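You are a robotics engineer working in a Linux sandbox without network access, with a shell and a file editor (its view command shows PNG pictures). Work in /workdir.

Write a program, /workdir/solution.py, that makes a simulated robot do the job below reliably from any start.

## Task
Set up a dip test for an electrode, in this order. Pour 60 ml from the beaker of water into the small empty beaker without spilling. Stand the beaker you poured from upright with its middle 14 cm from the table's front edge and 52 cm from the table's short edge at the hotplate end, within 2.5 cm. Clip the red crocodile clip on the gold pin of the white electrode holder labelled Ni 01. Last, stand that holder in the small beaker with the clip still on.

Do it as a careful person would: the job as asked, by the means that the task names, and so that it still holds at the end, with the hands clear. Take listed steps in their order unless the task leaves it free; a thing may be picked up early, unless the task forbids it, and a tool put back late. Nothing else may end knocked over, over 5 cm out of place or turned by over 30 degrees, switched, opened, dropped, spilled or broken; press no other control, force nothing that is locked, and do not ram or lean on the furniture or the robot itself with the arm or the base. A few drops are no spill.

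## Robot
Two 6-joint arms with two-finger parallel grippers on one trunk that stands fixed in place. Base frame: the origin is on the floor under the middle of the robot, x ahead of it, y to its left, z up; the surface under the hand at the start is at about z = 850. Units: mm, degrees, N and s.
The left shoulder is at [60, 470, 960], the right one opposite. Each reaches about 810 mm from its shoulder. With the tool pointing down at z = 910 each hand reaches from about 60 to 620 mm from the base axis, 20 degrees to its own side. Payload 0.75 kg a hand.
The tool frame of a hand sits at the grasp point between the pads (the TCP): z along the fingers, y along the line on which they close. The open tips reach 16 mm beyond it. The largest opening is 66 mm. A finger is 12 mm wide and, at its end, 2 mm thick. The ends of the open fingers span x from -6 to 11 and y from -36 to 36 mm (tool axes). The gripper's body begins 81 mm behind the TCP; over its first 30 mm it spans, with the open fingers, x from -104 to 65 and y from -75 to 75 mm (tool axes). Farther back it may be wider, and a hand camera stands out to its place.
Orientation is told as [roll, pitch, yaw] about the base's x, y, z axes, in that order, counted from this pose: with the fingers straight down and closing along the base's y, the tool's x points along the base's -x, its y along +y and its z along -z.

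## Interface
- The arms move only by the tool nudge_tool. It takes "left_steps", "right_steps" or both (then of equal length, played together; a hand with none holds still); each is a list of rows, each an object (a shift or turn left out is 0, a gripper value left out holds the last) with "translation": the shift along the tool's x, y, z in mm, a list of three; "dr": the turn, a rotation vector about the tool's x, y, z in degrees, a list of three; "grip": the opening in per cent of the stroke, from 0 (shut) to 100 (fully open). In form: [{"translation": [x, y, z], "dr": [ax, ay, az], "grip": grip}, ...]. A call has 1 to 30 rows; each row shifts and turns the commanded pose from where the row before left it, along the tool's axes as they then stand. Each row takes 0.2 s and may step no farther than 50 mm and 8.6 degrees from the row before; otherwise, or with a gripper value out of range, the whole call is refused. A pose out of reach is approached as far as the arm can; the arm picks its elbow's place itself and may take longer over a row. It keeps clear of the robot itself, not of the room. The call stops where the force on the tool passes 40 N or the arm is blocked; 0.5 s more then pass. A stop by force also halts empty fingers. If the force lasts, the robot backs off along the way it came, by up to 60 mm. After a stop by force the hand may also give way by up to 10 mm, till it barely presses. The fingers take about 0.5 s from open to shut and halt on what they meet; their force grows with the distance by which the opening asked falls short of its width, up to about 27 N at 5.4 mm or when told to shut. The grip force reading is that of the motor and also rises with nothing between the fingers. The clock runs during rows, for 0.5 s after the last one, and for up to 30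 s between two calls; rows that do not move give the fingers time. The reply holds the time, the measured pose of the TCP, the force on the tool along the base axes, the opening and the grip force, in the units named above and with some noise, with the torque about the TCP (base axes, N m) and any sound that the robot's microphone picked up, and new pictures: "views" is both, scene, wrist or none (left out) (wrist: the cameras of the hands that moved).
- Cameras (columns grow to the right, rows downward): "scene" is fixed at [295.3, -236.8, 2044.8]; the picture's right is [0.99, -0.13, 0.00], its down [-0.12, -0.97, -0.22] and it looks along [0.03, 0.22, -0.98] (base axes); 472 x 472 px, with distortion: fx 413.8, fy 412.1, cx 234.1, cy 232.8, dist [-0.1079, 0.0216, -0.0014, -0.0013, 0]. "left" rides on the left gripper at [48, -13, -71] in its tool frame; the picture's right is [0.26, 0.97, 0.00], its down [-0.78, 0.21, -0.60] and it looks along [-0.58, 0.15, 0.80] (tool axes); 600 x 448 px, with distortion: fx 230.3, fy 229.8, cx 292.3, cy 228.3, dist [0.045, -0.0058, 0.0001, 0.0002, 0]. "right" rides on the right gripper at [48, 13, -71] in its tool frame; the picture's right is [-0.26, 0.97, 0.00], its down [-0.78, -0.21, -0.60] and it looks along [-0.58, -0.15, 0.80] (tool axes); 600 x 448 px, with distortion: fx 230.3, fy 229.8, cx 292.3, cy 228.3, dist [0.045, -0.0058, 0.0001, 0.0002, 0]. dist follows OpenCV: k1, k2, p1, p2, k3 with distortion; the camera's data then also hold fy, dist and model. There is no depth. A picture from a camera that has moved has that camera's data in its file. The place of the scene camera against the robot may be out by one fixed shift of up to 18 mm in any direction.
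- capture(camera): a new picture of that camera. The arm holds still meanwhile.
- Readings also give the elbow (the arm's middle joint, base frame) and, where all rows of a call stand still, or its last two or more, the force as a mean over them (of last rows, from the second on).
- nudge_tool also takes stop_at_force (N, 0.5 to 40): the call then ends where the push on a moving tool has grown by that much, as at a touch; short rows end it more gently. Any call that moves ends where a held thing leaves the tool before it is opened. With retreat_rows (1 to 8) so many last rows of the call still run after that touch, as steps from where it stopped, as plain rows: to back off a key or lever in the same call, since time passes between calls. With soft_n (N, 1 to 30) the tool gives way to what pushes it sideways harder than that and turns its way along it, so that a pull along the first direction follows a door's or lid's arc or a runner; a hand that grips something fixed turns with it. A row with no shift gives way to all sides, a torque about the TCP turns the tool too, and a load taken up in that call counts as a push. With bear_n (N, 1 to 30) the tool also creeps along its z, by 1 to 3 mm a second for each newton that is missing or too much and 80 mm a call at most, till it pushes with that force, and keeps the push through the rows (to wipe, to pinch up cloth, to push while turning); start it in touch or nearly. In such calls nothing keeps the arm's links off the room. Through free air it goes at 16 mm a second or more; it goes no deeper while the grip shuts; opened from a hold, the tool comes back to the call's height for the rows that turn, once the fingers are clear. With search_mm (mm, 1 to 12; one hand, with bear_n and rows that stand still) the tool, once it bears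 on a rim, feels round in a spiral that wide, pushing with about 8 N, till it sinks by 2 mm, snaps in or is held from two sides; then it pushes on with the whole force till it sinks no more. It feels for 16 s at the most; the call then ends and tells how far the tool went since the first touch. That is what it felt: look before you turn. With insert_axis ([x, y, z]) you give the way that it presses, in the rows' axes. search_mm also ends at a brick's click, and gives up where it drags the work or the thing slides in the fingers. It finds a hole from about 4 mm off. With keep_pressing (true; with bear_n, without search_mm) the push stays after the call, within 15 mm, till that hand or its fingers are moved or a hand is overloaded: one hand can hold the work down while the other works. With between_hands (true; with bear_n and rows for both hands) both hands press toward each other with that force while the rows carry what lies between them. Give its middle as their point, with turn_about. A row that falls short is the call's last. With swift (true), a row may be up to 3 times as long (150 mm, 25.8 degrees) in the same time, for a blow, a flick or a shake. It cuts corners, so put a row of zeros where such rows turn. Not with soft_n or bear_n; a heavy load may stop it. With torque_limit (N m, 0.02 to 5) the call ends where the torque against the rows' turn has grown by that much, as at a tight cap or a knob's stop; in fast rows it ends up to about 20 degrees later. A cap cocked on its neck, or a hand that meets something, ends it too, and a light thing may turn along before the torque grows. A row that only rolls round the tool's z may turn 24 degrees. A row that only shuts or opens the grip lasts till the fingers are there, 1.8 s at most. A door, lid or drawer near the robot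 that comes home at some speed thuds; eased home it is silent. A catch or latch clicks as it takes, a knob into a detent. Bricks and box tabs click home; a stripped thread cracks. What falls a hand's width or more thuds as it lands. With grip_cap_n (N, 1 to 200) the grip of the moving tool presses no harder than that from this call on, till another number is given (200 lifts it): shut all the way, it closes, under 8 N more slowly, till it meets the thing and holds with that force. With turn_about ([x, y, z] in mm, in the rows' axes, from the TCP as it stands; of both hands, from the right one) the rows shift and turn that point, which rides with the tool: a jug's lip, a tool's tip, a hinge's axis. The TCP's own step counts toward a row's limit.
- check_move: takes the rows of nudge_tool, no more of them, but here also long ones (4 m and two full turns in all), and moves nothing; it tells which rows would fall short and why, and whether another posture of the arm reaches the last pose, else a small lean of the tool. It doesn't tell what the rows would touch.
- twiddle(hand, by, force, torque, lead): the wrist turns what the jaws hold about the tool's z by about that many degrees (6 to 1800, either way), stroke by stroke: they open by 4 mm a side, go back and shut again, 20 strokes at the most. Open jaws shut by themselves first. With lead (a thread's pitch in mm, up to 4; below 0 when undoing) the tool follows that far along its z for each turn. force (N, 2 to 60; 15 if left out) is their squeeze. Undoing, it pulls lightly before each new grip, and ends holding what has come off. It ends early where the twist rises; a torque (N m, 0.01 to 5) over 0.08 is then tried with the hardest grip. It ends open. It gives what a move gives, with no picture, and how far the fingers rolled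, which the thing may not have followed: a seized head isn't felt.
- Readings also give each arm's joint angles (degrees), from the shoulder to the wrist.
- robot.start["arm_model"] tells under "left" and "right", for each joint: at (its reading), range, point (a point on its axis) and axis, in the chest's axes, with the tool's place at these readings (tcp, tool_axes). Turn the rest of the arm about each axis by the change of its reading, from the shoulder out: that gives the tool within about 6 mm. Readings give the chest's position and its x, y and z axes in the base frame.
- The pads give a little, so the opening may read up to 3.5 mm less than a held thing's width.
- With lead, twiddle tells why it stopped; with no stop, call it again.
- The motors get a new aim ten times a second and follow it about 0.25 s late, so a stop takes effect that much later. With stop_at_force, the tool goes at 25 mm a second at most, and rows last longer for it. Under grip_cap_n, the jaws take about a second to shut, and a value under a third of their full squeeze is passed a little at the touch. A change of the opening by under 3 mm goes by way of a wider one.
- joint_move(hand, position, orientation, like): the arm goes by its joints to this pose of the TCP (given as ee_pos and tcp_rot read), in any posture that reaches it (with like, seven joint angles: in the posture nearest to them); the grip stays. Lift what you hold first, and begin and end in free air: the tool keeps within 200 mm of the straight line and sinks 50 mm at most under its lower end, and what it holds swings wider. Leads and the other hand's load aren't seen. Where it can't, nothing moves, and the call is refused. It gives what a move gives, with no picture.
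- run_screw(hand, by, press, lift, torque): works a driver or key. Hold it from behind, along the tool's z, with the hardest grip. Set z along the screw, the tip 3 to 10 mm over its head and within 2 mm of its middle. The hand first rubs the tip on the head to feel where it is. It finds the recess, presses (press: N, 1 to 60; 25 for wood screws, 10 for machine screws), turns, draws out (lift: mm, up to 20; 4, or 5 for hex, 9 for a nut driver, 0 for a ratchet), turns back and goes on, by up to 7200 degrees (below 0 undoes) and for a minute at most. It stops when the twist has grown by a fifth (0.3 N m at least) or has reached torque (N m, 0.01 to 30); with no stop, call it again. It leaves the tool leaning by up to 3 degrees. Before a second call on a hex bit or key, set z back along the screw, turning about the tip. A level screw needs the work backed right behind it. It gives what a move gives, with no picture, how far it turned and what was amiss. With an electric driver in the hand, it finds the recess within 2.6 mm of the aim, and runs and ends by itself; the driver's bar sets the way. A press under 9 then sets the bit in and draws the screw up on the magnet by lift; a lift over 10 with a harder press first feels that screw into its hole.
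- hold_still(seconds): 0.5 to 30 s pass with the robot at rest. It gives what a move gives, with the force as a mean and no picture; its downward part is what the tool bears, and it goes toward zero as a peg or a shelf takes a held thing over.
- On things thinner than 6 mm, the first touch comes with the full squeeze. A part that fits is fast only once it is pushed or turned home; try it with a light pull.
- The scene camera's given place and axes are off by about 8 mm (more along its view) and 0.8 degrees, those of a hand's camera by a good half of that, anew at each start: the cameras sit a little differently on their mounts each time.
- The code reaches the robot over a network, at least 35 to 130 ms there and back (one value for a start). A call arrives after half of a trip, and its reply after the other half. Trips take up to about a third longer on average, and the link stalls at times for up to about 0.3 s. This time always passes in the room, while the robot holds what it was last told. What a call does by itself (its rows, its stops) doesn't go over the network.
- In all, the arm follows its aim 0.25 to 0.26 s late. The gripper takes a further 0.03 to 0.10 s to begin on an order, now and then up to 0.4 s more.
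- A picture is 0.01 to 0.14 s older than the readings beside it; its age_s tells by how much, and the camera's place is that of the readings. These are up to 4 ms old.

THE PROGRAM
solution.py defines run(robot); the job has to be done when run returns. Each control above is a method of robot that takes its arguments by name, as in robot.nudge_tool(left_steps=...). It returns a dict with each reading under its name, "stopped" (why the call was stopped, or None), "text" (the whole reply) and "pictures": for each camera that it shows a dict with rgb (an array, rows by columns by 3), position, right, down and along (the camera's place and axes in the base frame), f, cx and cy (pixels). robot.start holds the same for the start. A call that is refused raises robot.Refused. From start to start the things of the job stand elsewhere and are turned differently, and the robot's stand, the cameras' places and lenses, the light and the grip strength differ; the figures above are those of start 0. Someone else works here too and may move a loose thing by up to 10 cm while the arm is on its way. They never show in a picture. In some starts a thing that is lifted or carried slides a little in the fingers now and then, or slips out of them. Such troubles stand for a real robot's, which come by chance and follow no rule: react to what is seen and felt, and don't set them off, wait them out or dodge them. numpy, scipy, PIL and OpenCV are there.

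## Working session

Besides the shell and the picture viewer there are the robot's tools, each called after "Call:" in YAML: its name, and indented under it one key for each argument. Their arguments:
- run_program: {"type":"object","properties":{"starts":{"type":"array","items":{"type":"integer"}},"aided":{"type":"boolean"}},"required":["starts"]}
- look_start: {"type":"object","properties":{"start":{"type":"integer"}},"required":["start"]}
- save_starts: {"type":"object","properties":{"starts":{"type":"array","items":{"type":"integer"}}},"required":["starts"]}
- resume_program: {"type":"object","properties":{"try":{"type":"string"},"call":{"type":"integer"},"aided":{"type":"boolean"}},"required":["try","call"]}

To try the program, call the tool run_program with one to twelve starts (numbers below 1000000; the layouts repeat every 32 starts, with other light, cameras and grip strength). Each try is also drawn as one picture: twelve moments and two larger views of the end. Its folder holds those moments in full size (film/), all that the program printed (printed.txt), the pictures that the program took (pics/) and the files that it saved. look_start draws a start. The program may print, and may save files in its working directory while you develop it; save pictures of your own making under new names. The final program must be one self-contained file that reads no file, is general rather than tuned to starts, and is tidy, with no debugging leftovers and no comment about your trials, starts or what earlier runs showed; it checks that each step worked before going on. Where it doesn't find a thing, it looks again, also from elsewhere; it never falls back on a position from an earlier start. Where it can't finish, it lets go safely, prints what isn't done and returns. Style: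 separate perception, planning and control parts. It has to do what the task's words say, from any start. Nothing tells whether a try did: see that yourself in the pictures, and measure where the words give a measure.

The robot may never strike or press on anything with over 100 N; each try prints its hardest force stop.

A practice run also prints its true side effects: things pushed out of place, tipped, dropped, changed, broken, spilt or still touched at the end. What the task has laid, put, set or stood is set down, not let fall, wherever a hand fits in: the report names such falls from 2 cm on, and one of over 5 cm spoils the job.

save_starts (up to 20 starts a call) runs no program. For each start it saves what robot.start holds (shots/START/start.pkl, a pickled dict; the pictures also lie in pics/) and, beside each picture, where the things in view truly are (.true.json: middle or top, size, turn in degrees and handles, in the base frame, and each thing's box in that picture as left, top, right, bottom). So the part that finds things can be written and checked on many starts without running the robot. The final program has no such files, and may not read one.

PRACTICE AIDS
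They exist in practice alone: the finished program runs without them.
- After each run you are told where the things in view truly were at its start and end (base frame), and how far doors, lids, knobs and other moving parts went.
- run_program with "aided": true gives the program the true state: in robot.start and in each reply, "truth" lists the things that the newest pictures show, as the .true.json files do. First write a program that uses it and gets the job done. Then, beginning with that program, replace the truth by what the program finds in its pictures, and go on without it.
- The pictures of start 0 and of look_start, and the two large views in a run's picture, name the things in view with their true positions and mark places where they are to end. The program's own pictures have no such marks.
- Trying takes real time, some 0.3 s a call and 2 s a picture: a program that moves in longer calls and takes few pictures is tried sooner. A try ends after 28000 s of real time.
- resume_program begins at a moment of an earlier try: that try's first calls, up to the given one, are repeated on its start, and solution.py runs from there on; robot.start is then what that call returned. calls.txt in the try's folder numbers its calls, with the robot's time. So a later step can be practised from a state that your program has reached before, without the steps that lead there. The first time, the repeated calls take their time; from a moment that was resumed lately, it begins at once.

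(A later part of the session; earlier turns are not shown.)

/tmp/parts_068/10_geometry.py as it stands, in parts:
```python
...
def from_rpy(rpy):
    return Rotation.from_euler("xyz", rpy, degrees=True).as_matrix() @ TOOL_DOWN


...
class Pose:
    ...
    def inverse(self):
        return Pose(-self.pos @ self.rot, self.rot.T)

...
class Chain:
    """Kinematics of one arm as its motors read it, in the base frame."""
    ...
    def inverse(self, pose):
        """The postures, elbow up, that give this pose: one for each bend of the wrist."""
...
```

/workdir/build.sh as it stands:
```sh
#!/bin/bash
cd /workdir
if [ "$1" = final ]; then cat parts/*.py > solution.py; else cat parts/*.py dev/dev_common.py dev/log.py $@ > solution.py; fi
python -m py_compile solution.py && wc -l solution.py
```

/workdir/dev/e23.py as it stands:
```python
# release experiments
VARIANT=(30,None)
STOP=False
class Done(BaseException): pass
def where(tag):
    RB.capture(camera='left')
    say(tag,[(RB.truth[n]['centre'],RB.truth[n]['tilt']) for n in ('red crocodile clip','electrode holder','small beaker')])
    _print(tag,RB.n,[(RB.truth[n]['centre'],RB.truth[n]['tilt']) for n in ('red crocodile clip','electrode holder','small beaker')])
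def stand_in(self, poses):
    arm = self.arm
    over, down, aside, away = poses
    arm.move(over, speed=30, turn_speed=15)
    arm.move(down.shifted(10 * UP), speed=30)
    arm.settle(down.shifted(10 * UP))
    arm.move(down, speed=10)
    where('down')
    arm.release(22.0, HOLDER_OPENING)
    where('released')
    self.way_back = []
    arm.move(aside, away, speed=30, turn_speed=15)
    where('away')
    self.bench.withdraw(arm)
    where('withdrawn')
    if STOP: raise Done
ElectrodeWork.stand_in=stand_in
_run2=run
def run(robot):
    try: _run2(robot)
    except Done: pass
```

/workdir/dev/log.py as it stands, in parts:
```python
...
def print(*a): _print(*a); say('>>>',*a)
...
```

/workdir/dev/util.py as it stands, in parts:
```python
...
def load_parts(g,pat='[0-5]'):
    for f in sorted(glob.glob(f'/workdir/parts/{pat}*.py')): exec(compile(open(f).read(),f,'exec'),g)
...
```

View /workdir/view/a.png

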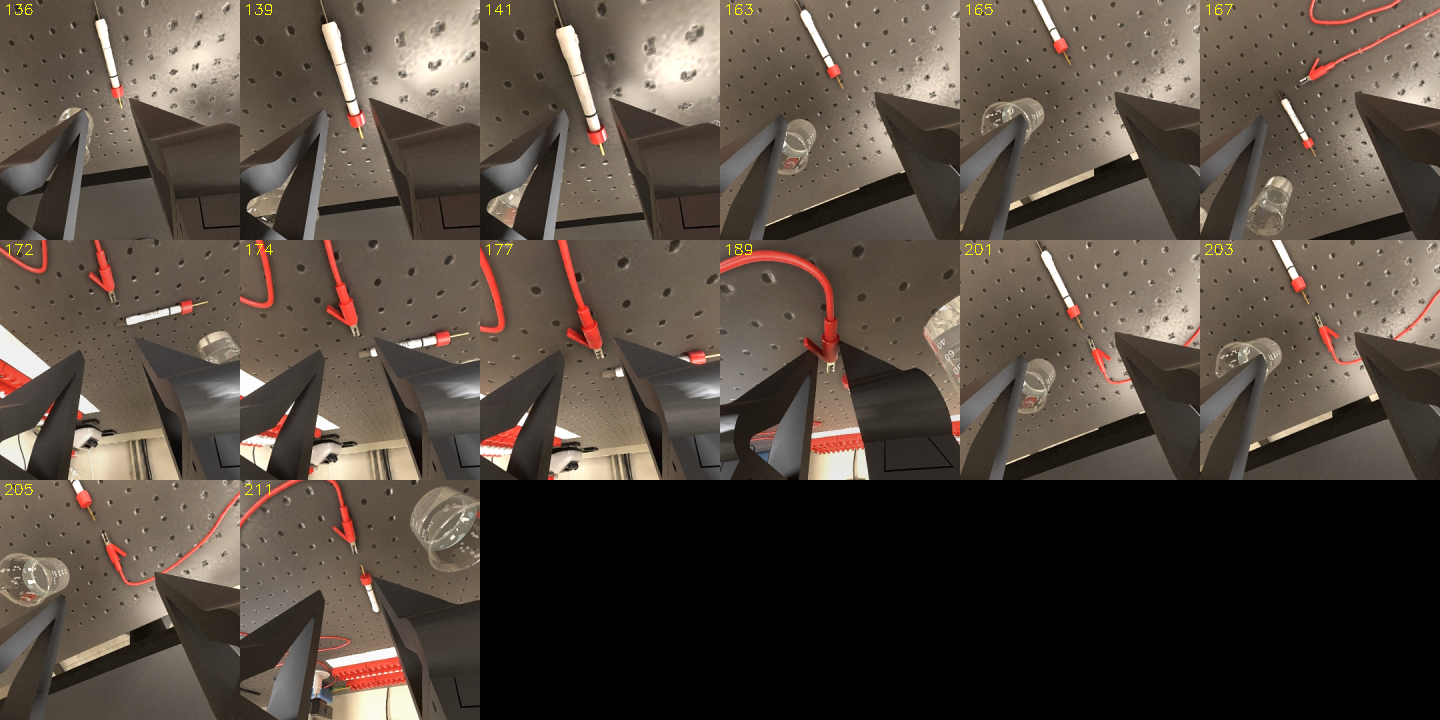

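Call:
run_program:
  starts: [269,270,271,272,273,274,275,276,277,278]

```text
start 269: the program ran to its end; ended at 404 s after 249 calls; force stops 0; side effects: none; picture: runs/070_start269/film.png
truly, at the start (base frame, mm): rinse beaker middle [464.0, 191.0, 892.0], turned 84.0 degrees; small beaker middle [410.0, -20.0, 886.0], turned -15.0 degrees; optical table front edge top [375.0, 80.0, 850.0], turned -90.0 degrees; red crocodile clip middle [521.0, -171.0, 855.0], turned 0.0 degrees; electrode holder middle [441.0, -90.0, 856.0], turned -90.0 degrees
truly, at the end (base frame, mm): rinse beaker middle [378.0, 167.0, 892.0], turned 46.0 degrees; small beaker middle [410.0, -20.0, 886.0], turned -14.0 degrees; optical table front edge top [375.0, 80.0, 850.0], turned -90.0 degrees; red crocodile clip middle [411.0, -68.0, 971.0], turned -169.0 degrees; electrode holder middle [413.0, -30.0, 907.0], turned -156.0 degrees; notebook middle [380.0, -645.0, 856.0], turned -94.0 degrees; red lead middle [562.0, -285.0, 865.0]; medium stir bar middle [584.0, -585.0, 858.0], turned -96.0 degrees; long stir bar middle [600.0, -585.0, 858.0], turned -88.0 degrees; glass dish middle [600.0, -585.0, 856.0], turned -90.0 degrees; marker pen middle [545.0, -700.0, 859.0], turned -84.0 degrees
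truly, parts that move: heat knob turns from 0 (shut) to 280 (open) degrees: 0 at the start, 0 to 0 on the way, 0 at the end; stirring speed knob turns from 0 (shut) to 280 (open) degrees: 0 at the start, 0 to 0 on the way, 0 at the end
The dip test is set up.

start 270: the program ran to its end; ended at 344 s after 205 calls; force stops 0; side effects: none; picture: runs/070_start270/film.png
truly, at the start (base frame, mm): rinse beaker middle [456.0, 255.0, 892.0], turned 83.0 degrees; small beaker middle [382.0, 72.0, 886.0], turned 169.0 degrees; optical table front edge top [325.0, 80.0, 850.0], turned -90.0 degrees; red crocodile clip middle [471.0, -171.0, 855.0], turned 0.0 degrees; electrode holder middle [391.0, -90.0, 856.0], turned -90.0 degrees
truly, at the end (base frame, mm): rinse beaker middle [332.0, 174.0, 892.0], turned -44.0 degrees; small beaker middle [382.0, 72.0, 886.0], turned 169.0 degrees; optical table front edge top [325.0, 80.0, 850.0], turned -90.0 degrees; red crocodile clip middle [378.0, 23.0, 970.0], turned -172.0 degrees; electrode holder middle [383.0, 61.0, 907.0], turned -154.0 degrees; notebook middle [330.0, -645.0, 856.0], turned -94.0 degrees; red lead middle [516.0, -226.0, 869.0]; long stir bar middle [550.0, -585.0, 858.0], turned -88.0 degrees; glass dish middle [550.0, -585.0, 856.0], turned -90.0 degrees; marker pen middle [495.0, -700.0, 859.0], turned -84.0 degrees; webcam middle [689.0, -348.0, 909.0], turned -90.0 degrees
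truly, parts that move: heat knob turns from 0 (shut) to 280 (open) degrees: 0 at the start, 0 to 0 on the way, 0 at the end; stirring speed knob turns from 0 (shut) to 280 (open) degrees: 0 at the start, 0 to 0 on the way, 0 at the end; potentiostat power button slides from 0 (shut) to 2 (open) mm: -0 at the start, -0 to -0 on the way, -0 at the end; potentiostat run button slides from 0 (shut) to 2 (open) mm: -0 at the start, -0 to -0 on the way, -0 at the end
The dip test is set up.

start 271: the program ran to its end; ended at 455 s after 261 calls; force stops 0; side effects: none; picture: runs/070_start271/film.png
truly, at the start (base frame, mm): rinse beaker middle [454.0, 220.0, 892.0], turned 118.0 degrees; small beaker middle [360.0, 30.0, 886.0], turned 173.0 degrees; optical table front edge top [375.0, 30.0, 850.0], turned -90.0 degrees; red crocodile clip middle [521.0, -221.0, 855.0], turned 0.0 degrees; electrode holder middle [441.0, -140.0, 856.0], turned -90.0 degrees
truly, at the end (base frame, mm): rinse beaker middle [379.0, 125.0, 892.0], turned -135.0 degrees; small beaker middle [281.0, 43.0, 886.0], turned 174.0 degrees; optical table front edge top [375.0, 30.0, 850.0], turned -90.0 degrees; red crocodile clip middle [274.0, 12.0, 984.0], turned 179.0 degrees; electrode holder middle [280.0, 30.0, 912.0], turned -158.0 degrees; red lead middle [528.0, -263.0, 872.0]; notebook middle [380.0, -695.0, 856.0], turned -94.0 degrees
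truly, parts that move: heat knob turns from 0 (shut) to 280 (open) degrees: 0 at the start, 0 to 0 on the way, 0 at the end; stirring speed knob turns from 0 (shut) to 280 (open) degrees: 0 at the start, 0 to 0 on the way, 0 at the end; potentiostat power button slides from 0 (shut) to 2 (open) mm: -0 at the start, -0 to -0 on the way, -0 at the end; potentiostat run button slides from 0 (shut) to 2 (open) mm: -0 at the start, -0 to -0 on the way, -0 at the end
Could not pour 60 ml into the small beaker: the small beaker didn't stay in its place.
The dip test is set up.

start 272: the program ran to its end; ended at 144 s after 81 calls; force stops 0; side effects: rinse beaker is still touched; rinse beaker does not stay where it was left; picture: runs/070_start272/film.png
truly, at the start (base frame, mm): rinse beaker middle [496.0, 213.0, 892.0], turned 70.0 degrees; small beaker middle [477.0, 10.0, 886.0], turned -148.0 degrees; optical table front edge top [425.0, 80.0, 850.0], turned -90.0 degrees; red crocodile clip middle [571.0, -171.0, 855.0], turned 0.0 degrees; electrode holder middle [491.0, -90.0, 856.0], turned -90.0 degrees
truly, at the end (base frame, mm): rinse beaker middle [429.0, 177.0, 911.0], turned 0.0 degrees; small beaker middle [477.0, 10.0, 886.0], turned -148.0 degrees; optical table front edge top [425.0, 80.0, 850.0], turned -90.0 degrees; red crocodile clip middle [571.0, -171.0, 855.0], turned 0.0 degrees; electrode holder middle [491.0, -90.0, 856.0], turned -90.0 degrees; paper strip middle [748.0, -18.0, 850.0], its own corners [[718.0, 254.0, 850.0], [719.0, -290.0, 850.0], [777.0, -290.0, 850.0], [776.0, 254.0, 850.0]], 100% lying open; red lead middle [645.0, -362.0, 852.0]; webcam middle [789.0, -348.0, 909.0], turned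 -90.0 degrees; paper strip middle [871.0, -30.0, 850.0], its own corners [[845.0, 242.0, 850.0], [844.0, -302.0, 850.0], [898.0, -302.0, 850.0], [899.0, 242.0, 850.0]], 100% lying open; stirring speed knob middle [811.0, 407.0, 922.0], turned to 0.0 degrees (shut 0.0, open 280.0)
truly, parts that move: stirring speed knob turns from 0 (shut) to 280 (open) degrees: 0 at the start, 0 to 0 on the way, 0 at the end; heat knob turns from 0 (shut) to 280 (open) degrees: 0 at the start, 0 to 0 on the way, 0 at the end
Could not stand the beaker at its place: the robot refused an order for its left arm (it found no way there; nothing moved).
While letting go: the robot refused an order for its left arm (it found no way there; nothing moved).
While letting go: the robot refused an order for its left arm (it found no way there; nothing moved).
While letting go: the robot refused an order for its left arm (it found no way there; nothing moved).
Not done: stand the beaker at its place; clip the red clip on the holder's pin; stand the holder in the small beaker; see that the beaker is still at its place; take the hands back.

start 273: the program ran to its end; ended at 454 s after 250 calls; force stops 0; side effects: none; picture: runs/070_start273/film.png
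truly, at the start (base frame, mm): rinse beaker middle [503.0, 144.0, 892.0], turned 95.0 degrees; small beaker middle [443.0, -34.0, 886.0], turned 17.0 degrees; optical table front edge top [375.0, 30.0, 850.0], turned -90.0 degrees; red crocodile clip middle [521.0, -221.0, 855.0], turned 0.0 degrees; electrode holder middle [441.0, -140.0, 856.0], turned -90.0 degrees
truly, at the end (base frame, mm): rinse beaker middle [384.0, 128.0, 892.0], turned -119.0 degrees; small beaker middle [443.0, -36.0, 886.0], turned 17.0 degrees; optical table front edge top [375.0, 30.0, 850.0], turned -90.0 degrees; red crocodile clip middle [435.0, -83.0, 971.0], turned -179.0 degrees; electrode holder middle [443.0, -47.0, 907.0], turned 162.0 degrees; notebook middle [380.0, -695.0, 856.0], turned -94.0 degrees; red lead middle [567.0, -283.0, 866.0]; long stir bar middle [600.0, -635.0, 858.0], turned -88.0 degrees; glass dish middle [600.0, -635.0, 856.0], turned -90.0 degrees
truly, parts that move: heat knob turns from 0 (shut) to 280 (open) degrees: 0 at the start, 0 to 0 on the way, 0 at the end; stirring speed knob turns from 0 (shut) to 280 (open) degrees: 0 at the start, 0 to 0 on the way, 0 at the end; potentiostat power button slides from 0 (shut) to 2 (open) mm: -0 at the start, -0 to -0 on the way, -0 at the end; potentiostat run button slides from 0 (shut) to 2 (open) mm: -0 at the start, -0 to -0 on the way, -0 at the end
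The dip test is set up.

start 274: the program ran to its end; ended at 347 s after 196 calls; force stops 0; side effects: none; picture: runs/070_start274/film.png
truly, at the start (base frame, mm): rinse beaker middle [505.0, 166.0, 892.0], turned 15.0 degrees; small beaker middle [390.0, 74.0, 886.0], turned -51.0 degrees; optical table front edge top [375.0, 80.0, 850.0], turned -90.0 degrees; red crocodile clip middle [521.0, -171.0, 855.0], turned 0.0 degrees; electrode holder middle [441.0, -90.0, 856.0], turned -90.0 degrees
truly, at the end (base frame, mm): rinse beaker middle [381.0, 172.0, 892.0], turned -4.0 degrees; small beaker middle [390.0, 74.0, 886.0], turned -50.0 degrees; optical table front edge top [375.0, 80.0, 850.0], turned -90.0 degrees; red crocodile clip middle [387.0, 25.0, 971.0], turned -168.0 degrees; electrode holder middle [391.0, 63.0, 907.0], turned -150.0 degrees; notebook middle [380.0, -645.0, 856.0], turned -94.0 degrees; red lead middle [556.0, -246.0, 866.0]; long stir bar middle [600.0, -585.0, 858.0], turned -88.0 degrees; glass dish middle [600.0, -585.0, 856.0], turned -90.0 degrees; marker pen middle [545.0, -700.0, 859.0], turned -84.0 degrees
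truly, parts that move: heat knob turns from 0 (shut) to 280 (open) degrees: 0 at the start, 0 to 0 on the way, 0 at the end; stirring speed knob turns from 0 (shut) to 280 (open) degrees: 0 at the start, 0 to 0 on the way, 0 at the end
The dip test is set up.

start 275: the program ran to its end; ended at 434 s after 254 calls; force stops 0; side effects: none; picture: runs/070_start275/film.png
truly, at the start (base frame, mm): rinse beaker middle [493.0, 148.0, 892.0], turned -3.0 degrees; small beaker middle [421.0, 18.0, 886.0], turned 178.0 degrees; optical table front edge top [425.0, 80.0, 850.0], turned -90.0 degrees; red crocodile clip middle [571.0, -171.0, 855.0], turned 0.0 degrees; electrode holder middle [491.0, -90.0, 856.0], turned -90.0 degrees
truly, at the end (base frame, mm): rinse beaker middle [429.0, 177.0, 892.0], turned -32.0 degrees; small beaker middle [423.0, 16.0, 886.0], turned 178.0 degrees; optical table front edge top [425.0, 80.0, 850.0], turned -90.0 degrees; red crocodile clip middle [423.0, -31.0, 972.0], turned 173.0 degrees; electrode holder middle [424.0, 5.0, 907.0], turned 164.0 degrees; notebook middle [430.0, -645.0, 856.0], turned -94.0 degrees; red lead middle [601.0, -269.0, 865.0]; long stir bar middle [650.0, -585.0, 858.0], turned -88.0 degrees; glass dish middle [650.0, -585.0, 856.0], turned -90.0 degrees
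truly, parts that move: stirring speed knob turns from 0 (shut) to 280 (open) degrees: 0 at the start, 0 to 0 on the way, 0 at the end; heat knob turns from 0 (shut) to 280 (open) degrees: 0 at the start, 0 to 0 on the way, 0 at the end
Could not pour 60 ml into the small beaker: the beaker has slipped in the fingers.
The dip test is set up.

start 276: the program ran to its end; ended at 360 s after 211 calls; force stops 0; side effects: none; picture: runs/070_start276/film.png
truly, at the start (base frame, mm): rinse beaker middle [539.0, 224.0, 892.0], turned -148.0 degrees; small beaker middle [516.0, -26.0, 886.0], turned 172.0 degrees; optical table front edge top [425.0, 80.0, 850.0], turned -90.0 degrees; red crocodile clip middle [571.0, -171.0, 855.0], turned 0.0 degrees; electrode holder middle [491.0, -90.0, 856.0], turned -90.0 degrees
truly, at the end (base frame, mm): rinse beaker middle [436.0, 175.0, 892.0], turned -138.0 degrees; small beaker middle [516.0, -26.0, 886.0], turned 173.0 degrees; optical table front edge top [425.0, 80.0, 850.0], turned -90.0 degrees; red crocodile clip middle [516.0, -75.0, 971.0], turned -171.0 degrees; electrode holder middle [518.0, -37.0, 907.0], turned -155.0 degrees; notebook middle [430.0, -645.0, 856.0], turned -94.0 degrees; red lead middle [624.0, -283.0, 865.0]; long stir bar middle [650.0, -585.0, 858.0], turned -88.0 degrees; glass dish middle [650.0, -585.0, 856.0], turned -90.0 degrees
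truly, parts that move: stirring speed knob turns from 0 (shut) to 280 (open) degrees: 0 at the start, 0 to 0 on the way, 0 at the end; heat knob turns from 0 (shut) to 280 (open) degrees: 0 at the start, 0 to 0 on the way, 0 at the end; potentiostat power button slides from 0 (shut) to 2 (open) mm: -0 at the start, -0 to -0 on the way, -0 at the end; potentiostat run button slides from 0 (shut) to 2 (open) mm: -0 at the start, -0 to -0 on the way, -0 at the end
The dip test is set up.

start 277: the program ran to its end; ended at 333 s after 199 calls; force stops 0; side effects: none; picture: runs/070_start277/film.png
truly, at the start (base frame, mm): rinse beaker middle [478.0, 225.0, 892.0], turned -107.0 degrees; small beaker middle [393.0, 36.0, 886.0], turned 75.0 degrees; optical table front edge top [375.0, 80.0, 850.0], turned -90.0 degrees; red crocodile clip middle [521.0, -171.0, 855.0], turned 0.0 degrees; electrode holder middle [441.0, -90.0, 856.0], turned -90.0 degrees
truly, at the end (base frame, mm): rinse beaker middle [384.0, 175.0, 892.0], turned -135.0 degrees; small beaker middle [393.0, 36.0, 886.0], turned 75.0 degrees; optical table front edge top [375.0, 80.0, 850.0], turned -90.0 degrees; red crocodile clip middle [391.0, -12.0, 971.0], turned 179.0 degrees; electrode holder middle [393.0, 25.0, 907.0], turned -159.0 degrees; notebook middle [380.0, -645.0, 856.0], turned -94.0 degrees; red lead middle [556.0, -264.0, 865.0]; medium stir bar middle [584.0, -585.0, 858.0], turned -96.0 degrees; long stir bar middle [600.0, -585.0, 858.0], turned -88.0 degrees; glass dish middle [600.0, -585.0, 856.0], turned -90.0 degrees; short stir bar middle [616.0, -585.0, 858.0], turned -80.0 degrees; marker pen middle [545.0, -700.0, 859.0],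 turned -84.0 degrees
truly, parts that move: heat knob turns from 0 (shut) to 280 (open) degrees: 0 at the start, 0 to 0 on the way, 0 at the end; stirring speed knob turns from 0 (shut) to 280 (open) degrees: 0 at the start, 0 to 0 on the way, 0 at the end
The dip test is set up.

start 278: the program ran to its end; ended at 345 s after 196 calls; force stops 0; side effects: none; picture: runs/070_start278/film.png
truly, at the start (base frame, mm): rinse beaker middle [555.0, 143.0, 892.0], turned -106.0 degrees; small beaker middle [475.0, 20.0, 886.0], turned 80.0 degrees; optical table front edge top [425.0, 80.0, 850.0], turned -90.0 degrees; red crocodile clip middle [571.0, -171.0, 855.0], turned 0.0 degrees; electrode holder middle [491.0, -90.0, 856.0], turned -90.0 degrees
truly, at the end (base frame, mm): rinse beaker middle [434.0, 175.0, 892.0], turned -135.0 degrees; small beaker middle [475.0, 20.0, 886.0], turned 80.0 degrees; optical table front edge top [425.0, 80.0, 850.0], turned -90.0 degrees; red crocodile clip middle [474.0, -29.0, 971.0], turned -167.0 degrees; electrode holder middle [476.0, 9.0, 907.0], turned 168.0 degrees; notebook middle [430.0, -645.0, 856.0], turned -94.0 degrees; red lead middle [614.0, -269.0, 866.0]; long stir bar middle [650.0, -585.0, 858.0], turned -88.0 degrees; glass dish middle [650.0, -585.0, 856.0], turned -90.0 degrees
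truly, parts that move: stirring speed knob turns from 0 (shut) to 280 (open) degrees: 0 at the start, 0 to 0 on the way, 0 at the end; heat knob turns from 0 (shut) to 280 (open) degrees: 0 at the start, 0 to 0 on the way, 0 at the end
The dip test is set up.
```

```bash
cd /workdir && tail -12 runs/070_start272/calls.txt; cat parts/80_run.py; grep -n "def stand\|def put_down\|def set_down\|def lower" parts/75_water.py; cat > solution.py <<'E'
def run(robot):
    r = robot.hold_still(seconds=0.5)
    print({k: r[k] for k in r if k.startswith('left')})
E
```

```text
66 128.0 s capture
67 131.6 s nudge_tool
68 134.2 s hold_still
69 134.2 s capture
70 134.5 s capture
71 137.2 s nudge_tool
72 137.3 s capture
73 141.6 s nudge_tool
74 142.4 s nudge_tool
75 142.5 s capture
76 142.9 s capture
77 143.3 s capture


# ---- the job

TRIES = 6


def clear_hands(bench, works):
    """Set down whatever the hands hold and raise them. Returns whether both are empty."""
    for work in works:
        for _ in range(3):
            try:
                work.put_down()
                bench.withdraw(work.arm)
                break
            except Failure as failure:
                print(f"While letting go: {failure}.")
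    return all(work.arm.load is None for work in works)


def attempt(name, step, bench, works):
    """Do a step, beginning it anew with empty hands after each failure. Returns whether it was done."""
    for _ in range(TRIES):
        try:
            step()
            return True
        except Failure as failure:
            print(f"Could not {name}: {failure}.")
            if not clear_hands(bench, works):
                break
    return False


def run(robot):
    bench = Bench(robot)
    works = water, electrode = WaterWork(bench), ElectrodeWork(bench)
    steps = [("survey the table", bench.survey),
             ("pour 60 ml into the small beaker", water.pour),
             ("stand the beaker at its place", water.stand),
             ("clip the red clip on the holder's pin", electrode.clip_on),
             ("stand the holder in the small beaker", electrode.dip),
             ("see that the beaker is still at its place", water.stand),
             ("take the hands back", bench.rest_both)]
    for index, (name, step) in enumerate(steps):
        if not attempt(name, step, bench, works):
            print("Not done: " + "; ".join(name for name, _ in steps[index:]) + ".")
            return
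    print("The dip test is set up.")
55:    def stand(self):
173:    def set_down(self, places, spouts):
190:    def put_down(self):
```

Call:
resume_program:
  try: "070_start272"
  call: 81
  aided: true

```text
refused: call: 1 to 77 in that try
```

```bash
cd /workdir && ./build.sh final; cat parts/75_water.py
```

```text
2272 solution.py


# ---- the work with the water

def required(plan, what):
    if plan is None:
        raise Failure(f"there is no free way to {what}")
    return plan


class WaterWork:
    """The left hand pours and stands the beaker; the right hand watches the small beaker."""

    DOSE, TOLERANCE = 60.0, 4.0
    FROM_FRONT, FROM_SIDE = 140.0, 520.0
    ANY_SPOUT = range(-180, 180, 15)

    def __init__(self, bench):
        self.bench, self.arm, self.watcher = bench, bench.left, bench.right
        self.poured, self.allowed_miss = 0.0, 15.0
        self.hold = self.pouring = None

    @property
    def goal(self):
        return at_height((self.bench.front + self.FROM_FRONT, self.bench.side - self.FROM_SIDE), 0)

    def space(self):
        return self.bench.space(self.arm)

    def can_watch(self, postures):
        return self.bench.way_to_watch(self.watcher, postures) is not None

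    def locate_beakers(self):
        self.bench.rest(self.watcher)
        small = self.bench.locate(self.arm, SMALL_BEAKER)
        return self.bench.locate(self.arm, WATER_BEAKER), small

    def pour(self):
        for _ in range(4):
            water, small = self.locate_beakers()
            if self.poured:
                self.poured = small.ml
            if self.poured > self.DOSE - self.TOLERANCE:
                return
            tilts = gush_tilts(water.ml, self.DOSE - self.poured)
            plan = plan_pour(self.space(), self.arm.q, water, small, tilts, self.can_watch)
            if plan:
                break
            turn = plan_turn(self.space(), self.arm.q, water, small, self.goal, tilts, self.can_watch)
            self.shift(*required(turn, "turn the beaker's spout"))
        route, pour, postures = required(plan, "pour")
        self.pick_up(route, pour.held, postures)
        self.tip(self.carry_to_pour(pour, tilts), water.ml)

    def stand(self):
        """Stand the beaker at its place; where it lands off it, move it again and allow more of the task's tolerance."""
        if self.arm.holds():
            self.set_down(places_around(self.goal, self.bench.watched_small(self.watcher)), self.ANY_SPOUT)
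        for _ in range(3):
            self.bench.rest(self.watcher)
            if norm(self.bench.locate(self.arm, WATER_BEAKER).foot - self.goal) < self.allowed_miss:
                return
            self.allowed_miss = min(self.allowed_miss + 4, 23.0)
            water, small = self.locate_beakers()
            move = plan_move(self.space(), self.arm.q, water, places_around(self.goal, small), self.ANY_SPOUT)
            self.shift(*required(move, "move the beaker to its place"))
        raise Failure("the beaker doesn't stand at its place")

    def shift(self, route, held, place, spout):
        """Pick the beaker up and stand it anew."""
        grasps = self.bench.things[WATER_BEAKER].pose @ held.inverse(), hand_at(held, place, spout)
        poses = [pose for grasp in grasps for pose in sampled(side_approach(grasp), 30.0)]
        self.pick_up(route, held, [q for pose in poses for q in self.arm.calibration.postures(pose)])
        self.set_down([place], spout + np.array([0, -10, 10, -20, 20]))

    def pick_up(self, route, held, postures):
        """Take the beaker from the side and lift it a little, with the other hand clear of the postures to come.

        It is carried by the planned hold and poured by the measured one."""
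        arm, water = self.arm, self.bench.things[WATER_BEAKER]
        grasp = water.pose @ held.inverse()
        arm.swing(route)
        with suppress(Hidden):
            self.bench.check_small(self.bench.watch(self.watcher, postures))
        self.offset_of(water)
        _, behind, _ = side_approach(grasp)
        arm.move(behind, speed=70)
        near = behind.toward(grasp, 0.4).shifted(self.offset_of(water))
        arm.move(near, speed=25)
        offset = self.offset_of(water)
        arm.settle(behind.toward(grasp, 0.4).shifted(offset), 0.8)
        arm.move(grasp.shifted(offset), speed=25)
        arm.grasp(WATER_BEAKER, water.pose.shifted(offset), (55.0, 64.0))
        self.hold, arm.held = arm.held.shifted(-arm.held.pos * [0, 1, 0]), held
        lifted = arm.pose.shifted(CARRY_HEIGHT * UP)
        arm.move(lifted, speed=25)
        arm.settle(lifted, 2.0)

    def offset_of(self, water):
        """How far to the side of its known place the approaching hand sees the beaker, or else the watching one."""
        for arm in (self.arm, self.watcher):
            seen = water.refitted([arm.look()], 7.0)
            if seen.score > 0.15 and norm(seen.foot - water.foot) < 9:
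                across = self.arm.pose.rot[:, 1] * [1, 1, 0]
                return (seen.foot - water.foot) @ across * across
        raise Failure("the beaker of water isn't where it was")

    def check_hold(self):
        """Follow a small slide of the beaker in the fingers; after a large one it has to be taken anew."""
        views = [self.arm.look(), self.watcher.look()]
        self.hold, score = hold_seen(views, WATER_BEAKER, self.arm.pose, self.hold, 1.5, 5.0)
        slide, turn = self.hold.gap(self.arm.held)
        if score < 0.19 or slide > 14 or turn > 12 or not self.arm.holds():
            raise Failure("the beaker has slipped in the fingers")

    def carry_to_pour(self, pour, tilts):
        """Bring the beaker to the start of a pour beside the small one."""
        self.check_hold()
        small = self.bench.watched_small(self.watcher)
        for _ in range(3):
            pour, way = required(plan_pour_from_hand(self.space(), self.arm.q, pour, small, tilts), "pour")
            self.arm.swing(way, speed=70, turn_speed=20)
            small = self.bench.watched_small(self.watcher)
            if small is pour.small:
                return pour
        raise Failure("the small beaker doesn't stay in its place")

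    @property
    def tilt(self):
        """How far the held beaker leans toward the small one."""
        axis = (self.arm.pose @ self.pouring.held).rot[:, 2]
        return math.degrees(math.atan2(axis @ heading(self.pouring.direction), axis[2]))

    def follow_hold(self):
        """Keep the lip in its place if the beaker has slid."""
        self.check_hold()
        if self.hold is not self.pouring.held:
            self.pouring = replace(self.pouring, held=self.hold)
            self.arm.move(self.pouring.pose(self.tilt), speed=15, turn_speed=8)

    def tip(self, pour, ml):
        """Pour in gushes until the small beaker shows the dose."""
        arm, self.pouring = self.arm, pour
        self.follow_hold()
        arm.move(*self.pouring.poses(self.tilt, pour.ready_tilt)[1:], speed=40, turn_speed=13)
        for _ in range(3):
            self.follow_hold()
            arm.settle(self.pouring.pose(pour.ready_tilt), 1.5, 0.7)
            self.bench.check_small(self.watcher.look())
            dose, self.poured = self.DOSE - self.poured, self.DOSE
            arm.trace(self.pouring.gush(gush_tilts(ml, dose)[1]))
            ml, self.poured = ml - dose, self.level_near(self.DOSE)
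            if self.poured > self.DOSE - self.TOLERANCE:
                self.right_beaker()
                return
        raise Failure("too little water has flowed")

    def level_near(self, expected):
        """Millilitres in the small beaker as the watching hand sees them once the water has calmed."""
        self.watcher.wait(2.0)
        views = [self.watcher.look(), self.watcher.look()]
        self.bench.check_small(views[-1])
        level = water_in(views, self.pouring.small.refitted(views, 3.0))
        if abs(level - expected) > 22:
            raise Failure("the level in the small beaker can't be read from there")
        return level

    def right_beaker(self):
        """Bring the tilted beaker upright again."""
        self.arm.move(*[pose.shifted(5 * UP) for pose in self.pouring.poses(self.tilt, 0)[1:]], speed=70, turn_speed=25)
        self.pouring = None

    def set_down(self, places, spouts):
        way, _, _ = required(plan_standing(self.space(), self.arm.q, self.arm.held, places, spouts), "stand the beaker")
        self.arm.swing(way, speed=70, turn_speed=20)
        self.let_go()

    def let_go(self):
        """Lower the beaker until it stands, open the fingers and back off below its flared rim."""
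        arm = self.arm
        if arm.holds():
            arm.touch_down((arm.pose @ arm.held).pos[2] - TABLE_Z + 16)
        beaker = arm.pose @ arm.held
        self.bench.things[WATER_BEAKER] = Beaker(WATER_BEAKER, at_height(beaker.pos, 0), azimuth_of(beaker.rot[:, 0]))
        arm.release(STROKE)
        low = replace(arm.pose, pos=at_height(arm.pose.pos, min(arm.pose.pos[2] - TABLE_Z + 1, 50)))
        arm.move(low, side_approach(low)[1], speed=25)
        self.bench.withdraw(arm)

    def put_down(self):
        """After a failure, stand the beaker where it is, or as near as there is room."""
        arm = self.arm
        if self.pouring:
            self.right_beaker()
        if arm.holds():
            self.bench.small_stays(self.watcher.look())
            small, beaker = self.bench.things[SMALL_BEAKER], arm.pose @ arm.held
            place, spout = at_height(beaker.pos, 0), azimuth_of(beaker.rot[:, 0])
            plan = plan_standing(self.space(), arm.q, arm.held, places_around(place, small, (20, 45)), self.ANY_SPOUT)
            if plan and not standing_way(self.space(), arm.q, arm.held, place, spout):
                arm.swing(plan[0], speed=70, turn_speed=20)
        if arm.load:
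            self.let_go()
```

```bash
cd /workdir && cat > solution.py <<'E'
def run(robot):
    r = robot.hold_still(seconds=0.5)
    print({k: r[k] for k in r if k.startswith('left')})
    q = r['left_joint angles']
    for like in (q, None):
        try:
            kw = dict(like=like) if like else {}
            s = robot.joint_move(hand='left', position=r['left_ee_pos'], orientation=r['left_tcp_rot'], **kw)
            print('ok', s['left_joint angles'], s['left_ee_pos'])
        except robot.Refused as e:
            print('refused', e)
E
```

```text
(no output)
```

Call:
resume_program:
  try: "070_start272"
  call: 77
  aided: true

```text
start 272: the program ran to its end; ended at 145 s after 3 calls; force stops 0; side effects: rinse beaker is still touched; rinse beaker does not stay where it was left; picture: runs/071_start272/film.png
truly, at the start (base frame, mm): rinse beaker middle [496.0, 213.0, 892.0], turned 70.0 degrees; small beaker middle [477.0, 10.0, 886.0], turned -148.0 degrees; optical table front edge top [425.0, 80.0, 850.0], turned -90.0 degrees; red crocodile clip middle [571.0, -171.0, 855.0], turned 0.0 degrees; electrode holder middle [491.0, -90.0, 856.0], turned -90.0 degrees
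truly, at the end (base frame, mm): rinse beaker middle [428.0, 178.0, 908.0], turned 0.0 degrees; small beaker middle [477.0, 10.0, 886.0], turned -148.0 degrees; optical table front edge top [425.0, 80.0, 850.0], turned -90.0 degrees; red crocodile clip middle [571.0, -171.0, 855.0], turned 0.0 degrees; electrode holder middle [491.0, -90.0, 856.0], turned -90.0 degrees; paper strip middle [748.0, -18.0, 850.0], its own corners [[718.0, 254.0, 850.0], [719.0, -290.0, 850.0], [777.0, -290.0, 850.0], [776.0, 254.0, 850.0]], 100% lying open; red lead middle [645.0, -362.0, 852.0]; webcam middle [789.0, -348.0, 909.0], turned -90.0 degrees; paper strip middle [871.0, -30.0, 850.0], its own corners [[845.0, 242.0, 850.0], [844.0, -302.0, 850.0], [898.0, -302.0, 850.0], [899.0, 242.0, 850.0]], 100% lying open; stirring speed knob middle [811.0, 407.0, 922.0], turned to 0.0 degrees (shut 0.0, open 280.0)
truly, parts that move: stirring speed knob turns from 0 (shut) to 280 (open) degrees: 0 at the start, 0 to 0 on the way, 0 at the end; heat knob turns from 0 (shut) to 280 (open) degrees: 0 at the start, 0 to 0 on the way, 0 at the end
{'left_ee_pos': [434.2, 187.0, 913.9], 'left_tcp_rot': [-16.6, -66.7, -10.7], 'left_wrist_force': [0.9, -2.3, 4.1], 'left_mean force': [1.33, -2.56, 4.25], 'left_moment': [-0.01, 0.01, 0.08], 'left_grip_width': 58.9, 'left_grasp_force': 33.0, 'left_joint angles': [42.5, 12.4, 0.0, 134.2, -157.8, 35.8, 174.0], 'left_elbow': [150.2, 387.0, 1240.1]}
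ok [42.5, 12.7, 0.0, 134.3, -157.8, 35.7, 174.1] [433.7, 187.3, 911.0]
ok [42.5, 12.7, 0.0, 134.3, -157.8, 35.7, 174.1] [433.5, 187.4, 910.7]
```

```bash
cd /workdir && ./build.sh final; grep -n "class Chain" -A95 parts/10_geometry.py | grep -v '^\d*-$' | cut -d- -f2- | head -100; python - <<'E'
import pickle
d=pickle.load(open('/workdir/shots/0/start.pkl','rb'))
print([j['range'] for j in d['arm_model']['left']['joints']] if 'joints' in d['arm_model']['left'] else d['arm_model']['left'].keys())
E
```

```text
2272 solution.py
90:class Chain:
    """Kinematics of one arm as its motors read it, in the base frame."""

    def __init__(self, start, side):
        model = start["arm_model"][side]
        self.used = [i for i, axis in enumerate(model["axis"]) if norm(axis) > 0.5]
        self.range = np.array(model["range"])[self.used]
        _, shoulder, elbow, _, wrist, _ = np.array(model["point"])[self.used]
        sense = round(model["axis"][0][2])
        swing, rise = np.array(model["at"])[self.used[:2]] * [sense, 1]
        self.upper = rotation([0, -rise, 0]) @ rotation([0, 0, -swing]) @ (elbow - shoulder) * [1, 0, 1]
        self.forearm, self.hand = norm(wrist - elbow), norm(model["tcp"] - wrist)
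        self.shoulder = shoulder + start["chest position"]
        self.senses = np.array([sense, 1, 1, sense, 1, sense])

    def links(self, q):
        """The tool's pose, and a point and the axis of each joint."""
        axes = np.eye(3)[[2, 1, 1, 2, 1, 2]] * self.senses[:, None]
        points = np.array([0 * UP, 0 * UP, self.upper, self.forearm * UP, 0 * UP, 0 * UP])
        rot, point = np.eye(3), self.shoulder
        for i, angle in enumerate(q):
            turn = rotation(axes[i] * angle)
            point = points[i] = point + rot @ points[i]
            axes[i], rot = rot @ axes[i], rot @ turn
        return Pose(point + self.hand * rot[:, 2], rot), points, axes

    def forward(self, q):
        return self.links(q)[0]

    def inverse(self, pose):
        """The postures, elbow up, that give this pose: one for each bend of the wrist."""
        wrist = pose.pos - self.hand * pose.rot[:, 2] - self.shoulder
        span, upper = norm(wrist), norm(self.upper)
        if not 60 < span < upper + self.forearm:
            return []
        line = math.degrees(math.acos(wrist[2] / span))
        below = math.degrees(math.acos((span ** 2 + upper ** 2 - self.forearm ** 2) / (2 * span * upper)))
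        beyond = math.degrees(math.acos((span ** 2 + self.forearm ** 2 - upper ** 2) / (2 * span * self.forearm)))
        swing, rise = azimuth_of(wrist), line - below - azimuth_of(self.upper[::-2])
        rest = rotation([0, -line - beyond, 0]) @ rotation([0, 0, -swing]) @ pose.rot
        bend = math.degrees(math.acos(np.clip(rest[2, 2], -1, 1)))
        return [self.senses * [swing, rise, line + beyond - rise, azimuth_of(way * rest[:, 2]),
                               way * bend, azimuth_of(way * rest[2] * [-1, 1, 1])] for way in (1, -1)]

    def room(self, q):
        """How far the posture stays within the joints' ranges."""
        return min((q - self.range[:, 0]).min(), (self.range[:, 1] - q).min())


def nearest(postures, q):
    return min(postures, key=lambda posture: abs(posture - q).sum(), default=None)


class Calibration:
    """How a hand truly lies for given readings: joint offsets, camera mount and table shift."""

    SPREAD = np.array([0.7, 0.5, 0.6, 2.2, 1.4, 2.6, 5, 5, 5, 0.3, 0.3, 0.3, 6, 6, 4])

    def __init__(self, chain, mount):
        self.chain, self.nominal_mount = chain, mount
        self.values, self.expected, self.spread = np.zeros(15), np.zeros(15), self.SPREAD.copy()
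        self.sightings = []
        self.base_shift, self.leftover = np.zeros(3), np.zeros(6)

    def mount(self, values=None):
        values = self.values if values is None else values
        return Pose(self.nominal_mount.pos + values[6:9], rotation(values[9:12]) @ self.nominal_mount.rot)

    def modelled(self, q, values):
        return self.chain.forward(q + values[:6]).shifted(values[12:])

    def tool(self, q):
        """The tool's true pose at these readings."""
        pose = self.modelled(q, self.values)
        return Pose(pose.pos + self.leftover[:3], rotation(self.leftover[3:]) @ pose.rot)

    def postures(self, pose):
        """The joint readings at which the tool truly has this pose."""
        plain = Pose(pose.pos - self.leftover[:3] - self.values[12:], rotation(-self.leftover[3:]) @ pose.rot)
        postures = [q - self.values[:6] for q in self.chain.inverse(plain)]
        return [q for q in postures if self.chain.room(q) > 1]

    def misfit(self, q, camera, values):
        seen, modelled = camera @ self.mount(values).inverse(), self.modelled(q, values)
        return np.concatenate([seen.pos - modelled.pos, rotation_vector(seen.rot @ modelled.rot.T)])

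    def begin(self, mount_shift, sightings):
        """Fit readings to camera poses that are each known only up to whole lattice steps.

        The TCP lies near where it is read, which settles the steps. Returns the settled poses."""
        self.values[6:9], self.spread[6:9] = mount_shift, 0.1
        offsets = np.array([self.misfit(q, camera, self.values)[:3] for q, camera in sightings])
        phase = np.angle(np.exp(2j * np.pi * offsets[:, :2] / HOLE_PITCH).sum(0))
        shift = np.append(phase * HOLE_PITCH / (2 * np.pi), 0.0)
        self.sightings = [(q, camera.shifted(whole_steps(shift - offset))) for (q, camera), offset in zip(sightings, offsets)]
        self.values[12:] = self.base_shift = shift
dict_keys(['at', 'range', 'point', 'axis', 'slides', 'tcp', 'tool_axes'])grep: warning: stray \ before d
```

```bash
cd /workdir && cat > /tmp/t.py <<'E'
import sys,pickle; sys.path.insert(0,'/workdir/dev')
from util import *
load_parts(globals(),'[0-9]')
d=pickle.load(open('/workdir/shots/0/start.pkl','rb'))
c=Chain(d,'left'); print(c.range.tolist(), c.senses); print(Chain(d,'right').range.tolist())
p=Pose(np.array([434.2,187.0,913.9]),from_rpy([-16.6,-66.7,-10.7])); print(np.round(c.inverse(p),1))
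E
python /tmp/t.py; ./build.sh dev/e23.py
```

```text
[[-175.0, 175.0], [-104.0, 70.0], [2.0, 178.0], [-175.0, 175.0], [-105.0, 126.0], [-175.0, 175.0]] [-1  1  1 -1  1 -1]
[[-175.0, 175.0], [-104.0, 70.0], [2.0, 178.0], [-175.0, 175.0], [-105.0, 126.0], [-175.0, 175.0]]
[[  42.5   12.4  134.2 -157.8   35.9  174.1]
 [  42.5   12.4  134.2   22.2  -35.9   -5.9]]
2402 solution.py
```

Call:
run_program:
  starts: [272]
  aided: true

```text
start 272: the program ran to its end; ended at 328 s after 204 calls; force stops 0; side effects: none; picture: runs/072_start272/film.png
truly, at the start (base frame, mm): rinse beaker middle [496.0, 213.0, 892.0], turned 70.0 degrees; small beaker middle [477.0, 10.0, 886.0], turned -148.0 degrees; optical table front edge top [425.0, 80.0, 850.0], turned -90.0 degrees; red crocodile clip middle [571.0, -171.0, 855.0], turned 0.0 degrees; electrode holder middle [491.0, -90.0, 856.0], turned -90.0 degrees
truly, at the end (base frame, mm): rinse beaker middle [431.0, 174.0, 892.0], turned 14.0 degrees; small beaker middle [479.0, 10.0, 886.0], turned -148.0 degrees; optical table front edge top [425.0, 80.0, 850.0], turned -90.0 degrees; red crocodile clip middle [476.0, -38.0, 972.0], turned -178.0 degrees; electrode holder middle [476.0, -2.0, 907.0], turned -157.0 degrees; notebook middle [430.0, -645.0, 856.0], turned -94.0 degrees; red lead middle [615.0, -274.0, 865.0]; long stir bar middle [650.0, -585.0, 858.0], turned -88.0 degrees; glass dish middle [650.0, -585.0, 856.0], turned -90.0 degrees
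truly, parts that move: stirring speed knob turns from 0 (shut) to 280 (open) degrees: 0 at the start, 0 to 0 on the way, 0 at the end; heat knob turns from 0 (shut) to 280 (open) degrees: 0 at the start, 0 to 0 on the way, 0 at the end; potentiostat power button slides from 0 (shut) to 2 (open) mm: -0 at the start, -0 to -0 on the way, -0 at the end; potentiostat run button slides from 0 (shut) to 2 (open) mm: -0 at the start, -0 to -0 on the way, -0 at the end
  !! 142 None snap ['heard: snap']
down 182 [([469.0, -21.0, 984.0], 15), ([475.0, -3.0, 912.0], 15), ([479.0, 10.0, 886.0], 0)]
released 186 [([481.0, -37.0, 972.0], 30), ([478.0, -1.0, 907.0], 30), ([479.0, 10.0, 886.0], 0)]
away 188 [([476.0, -38.0, 972.0], 30), ([476.0, -2.0, 907.0], 30), ([479.0, 10.0, 886.0], 0)]
withdrawn 191 [([476.0, -38.0, 972.0], 30), ([476.0, -2.0, 907.0], 30), ([479.0, 10.0, 886.0], 0)]
The dip test is set up.
calls 204 views 68
```

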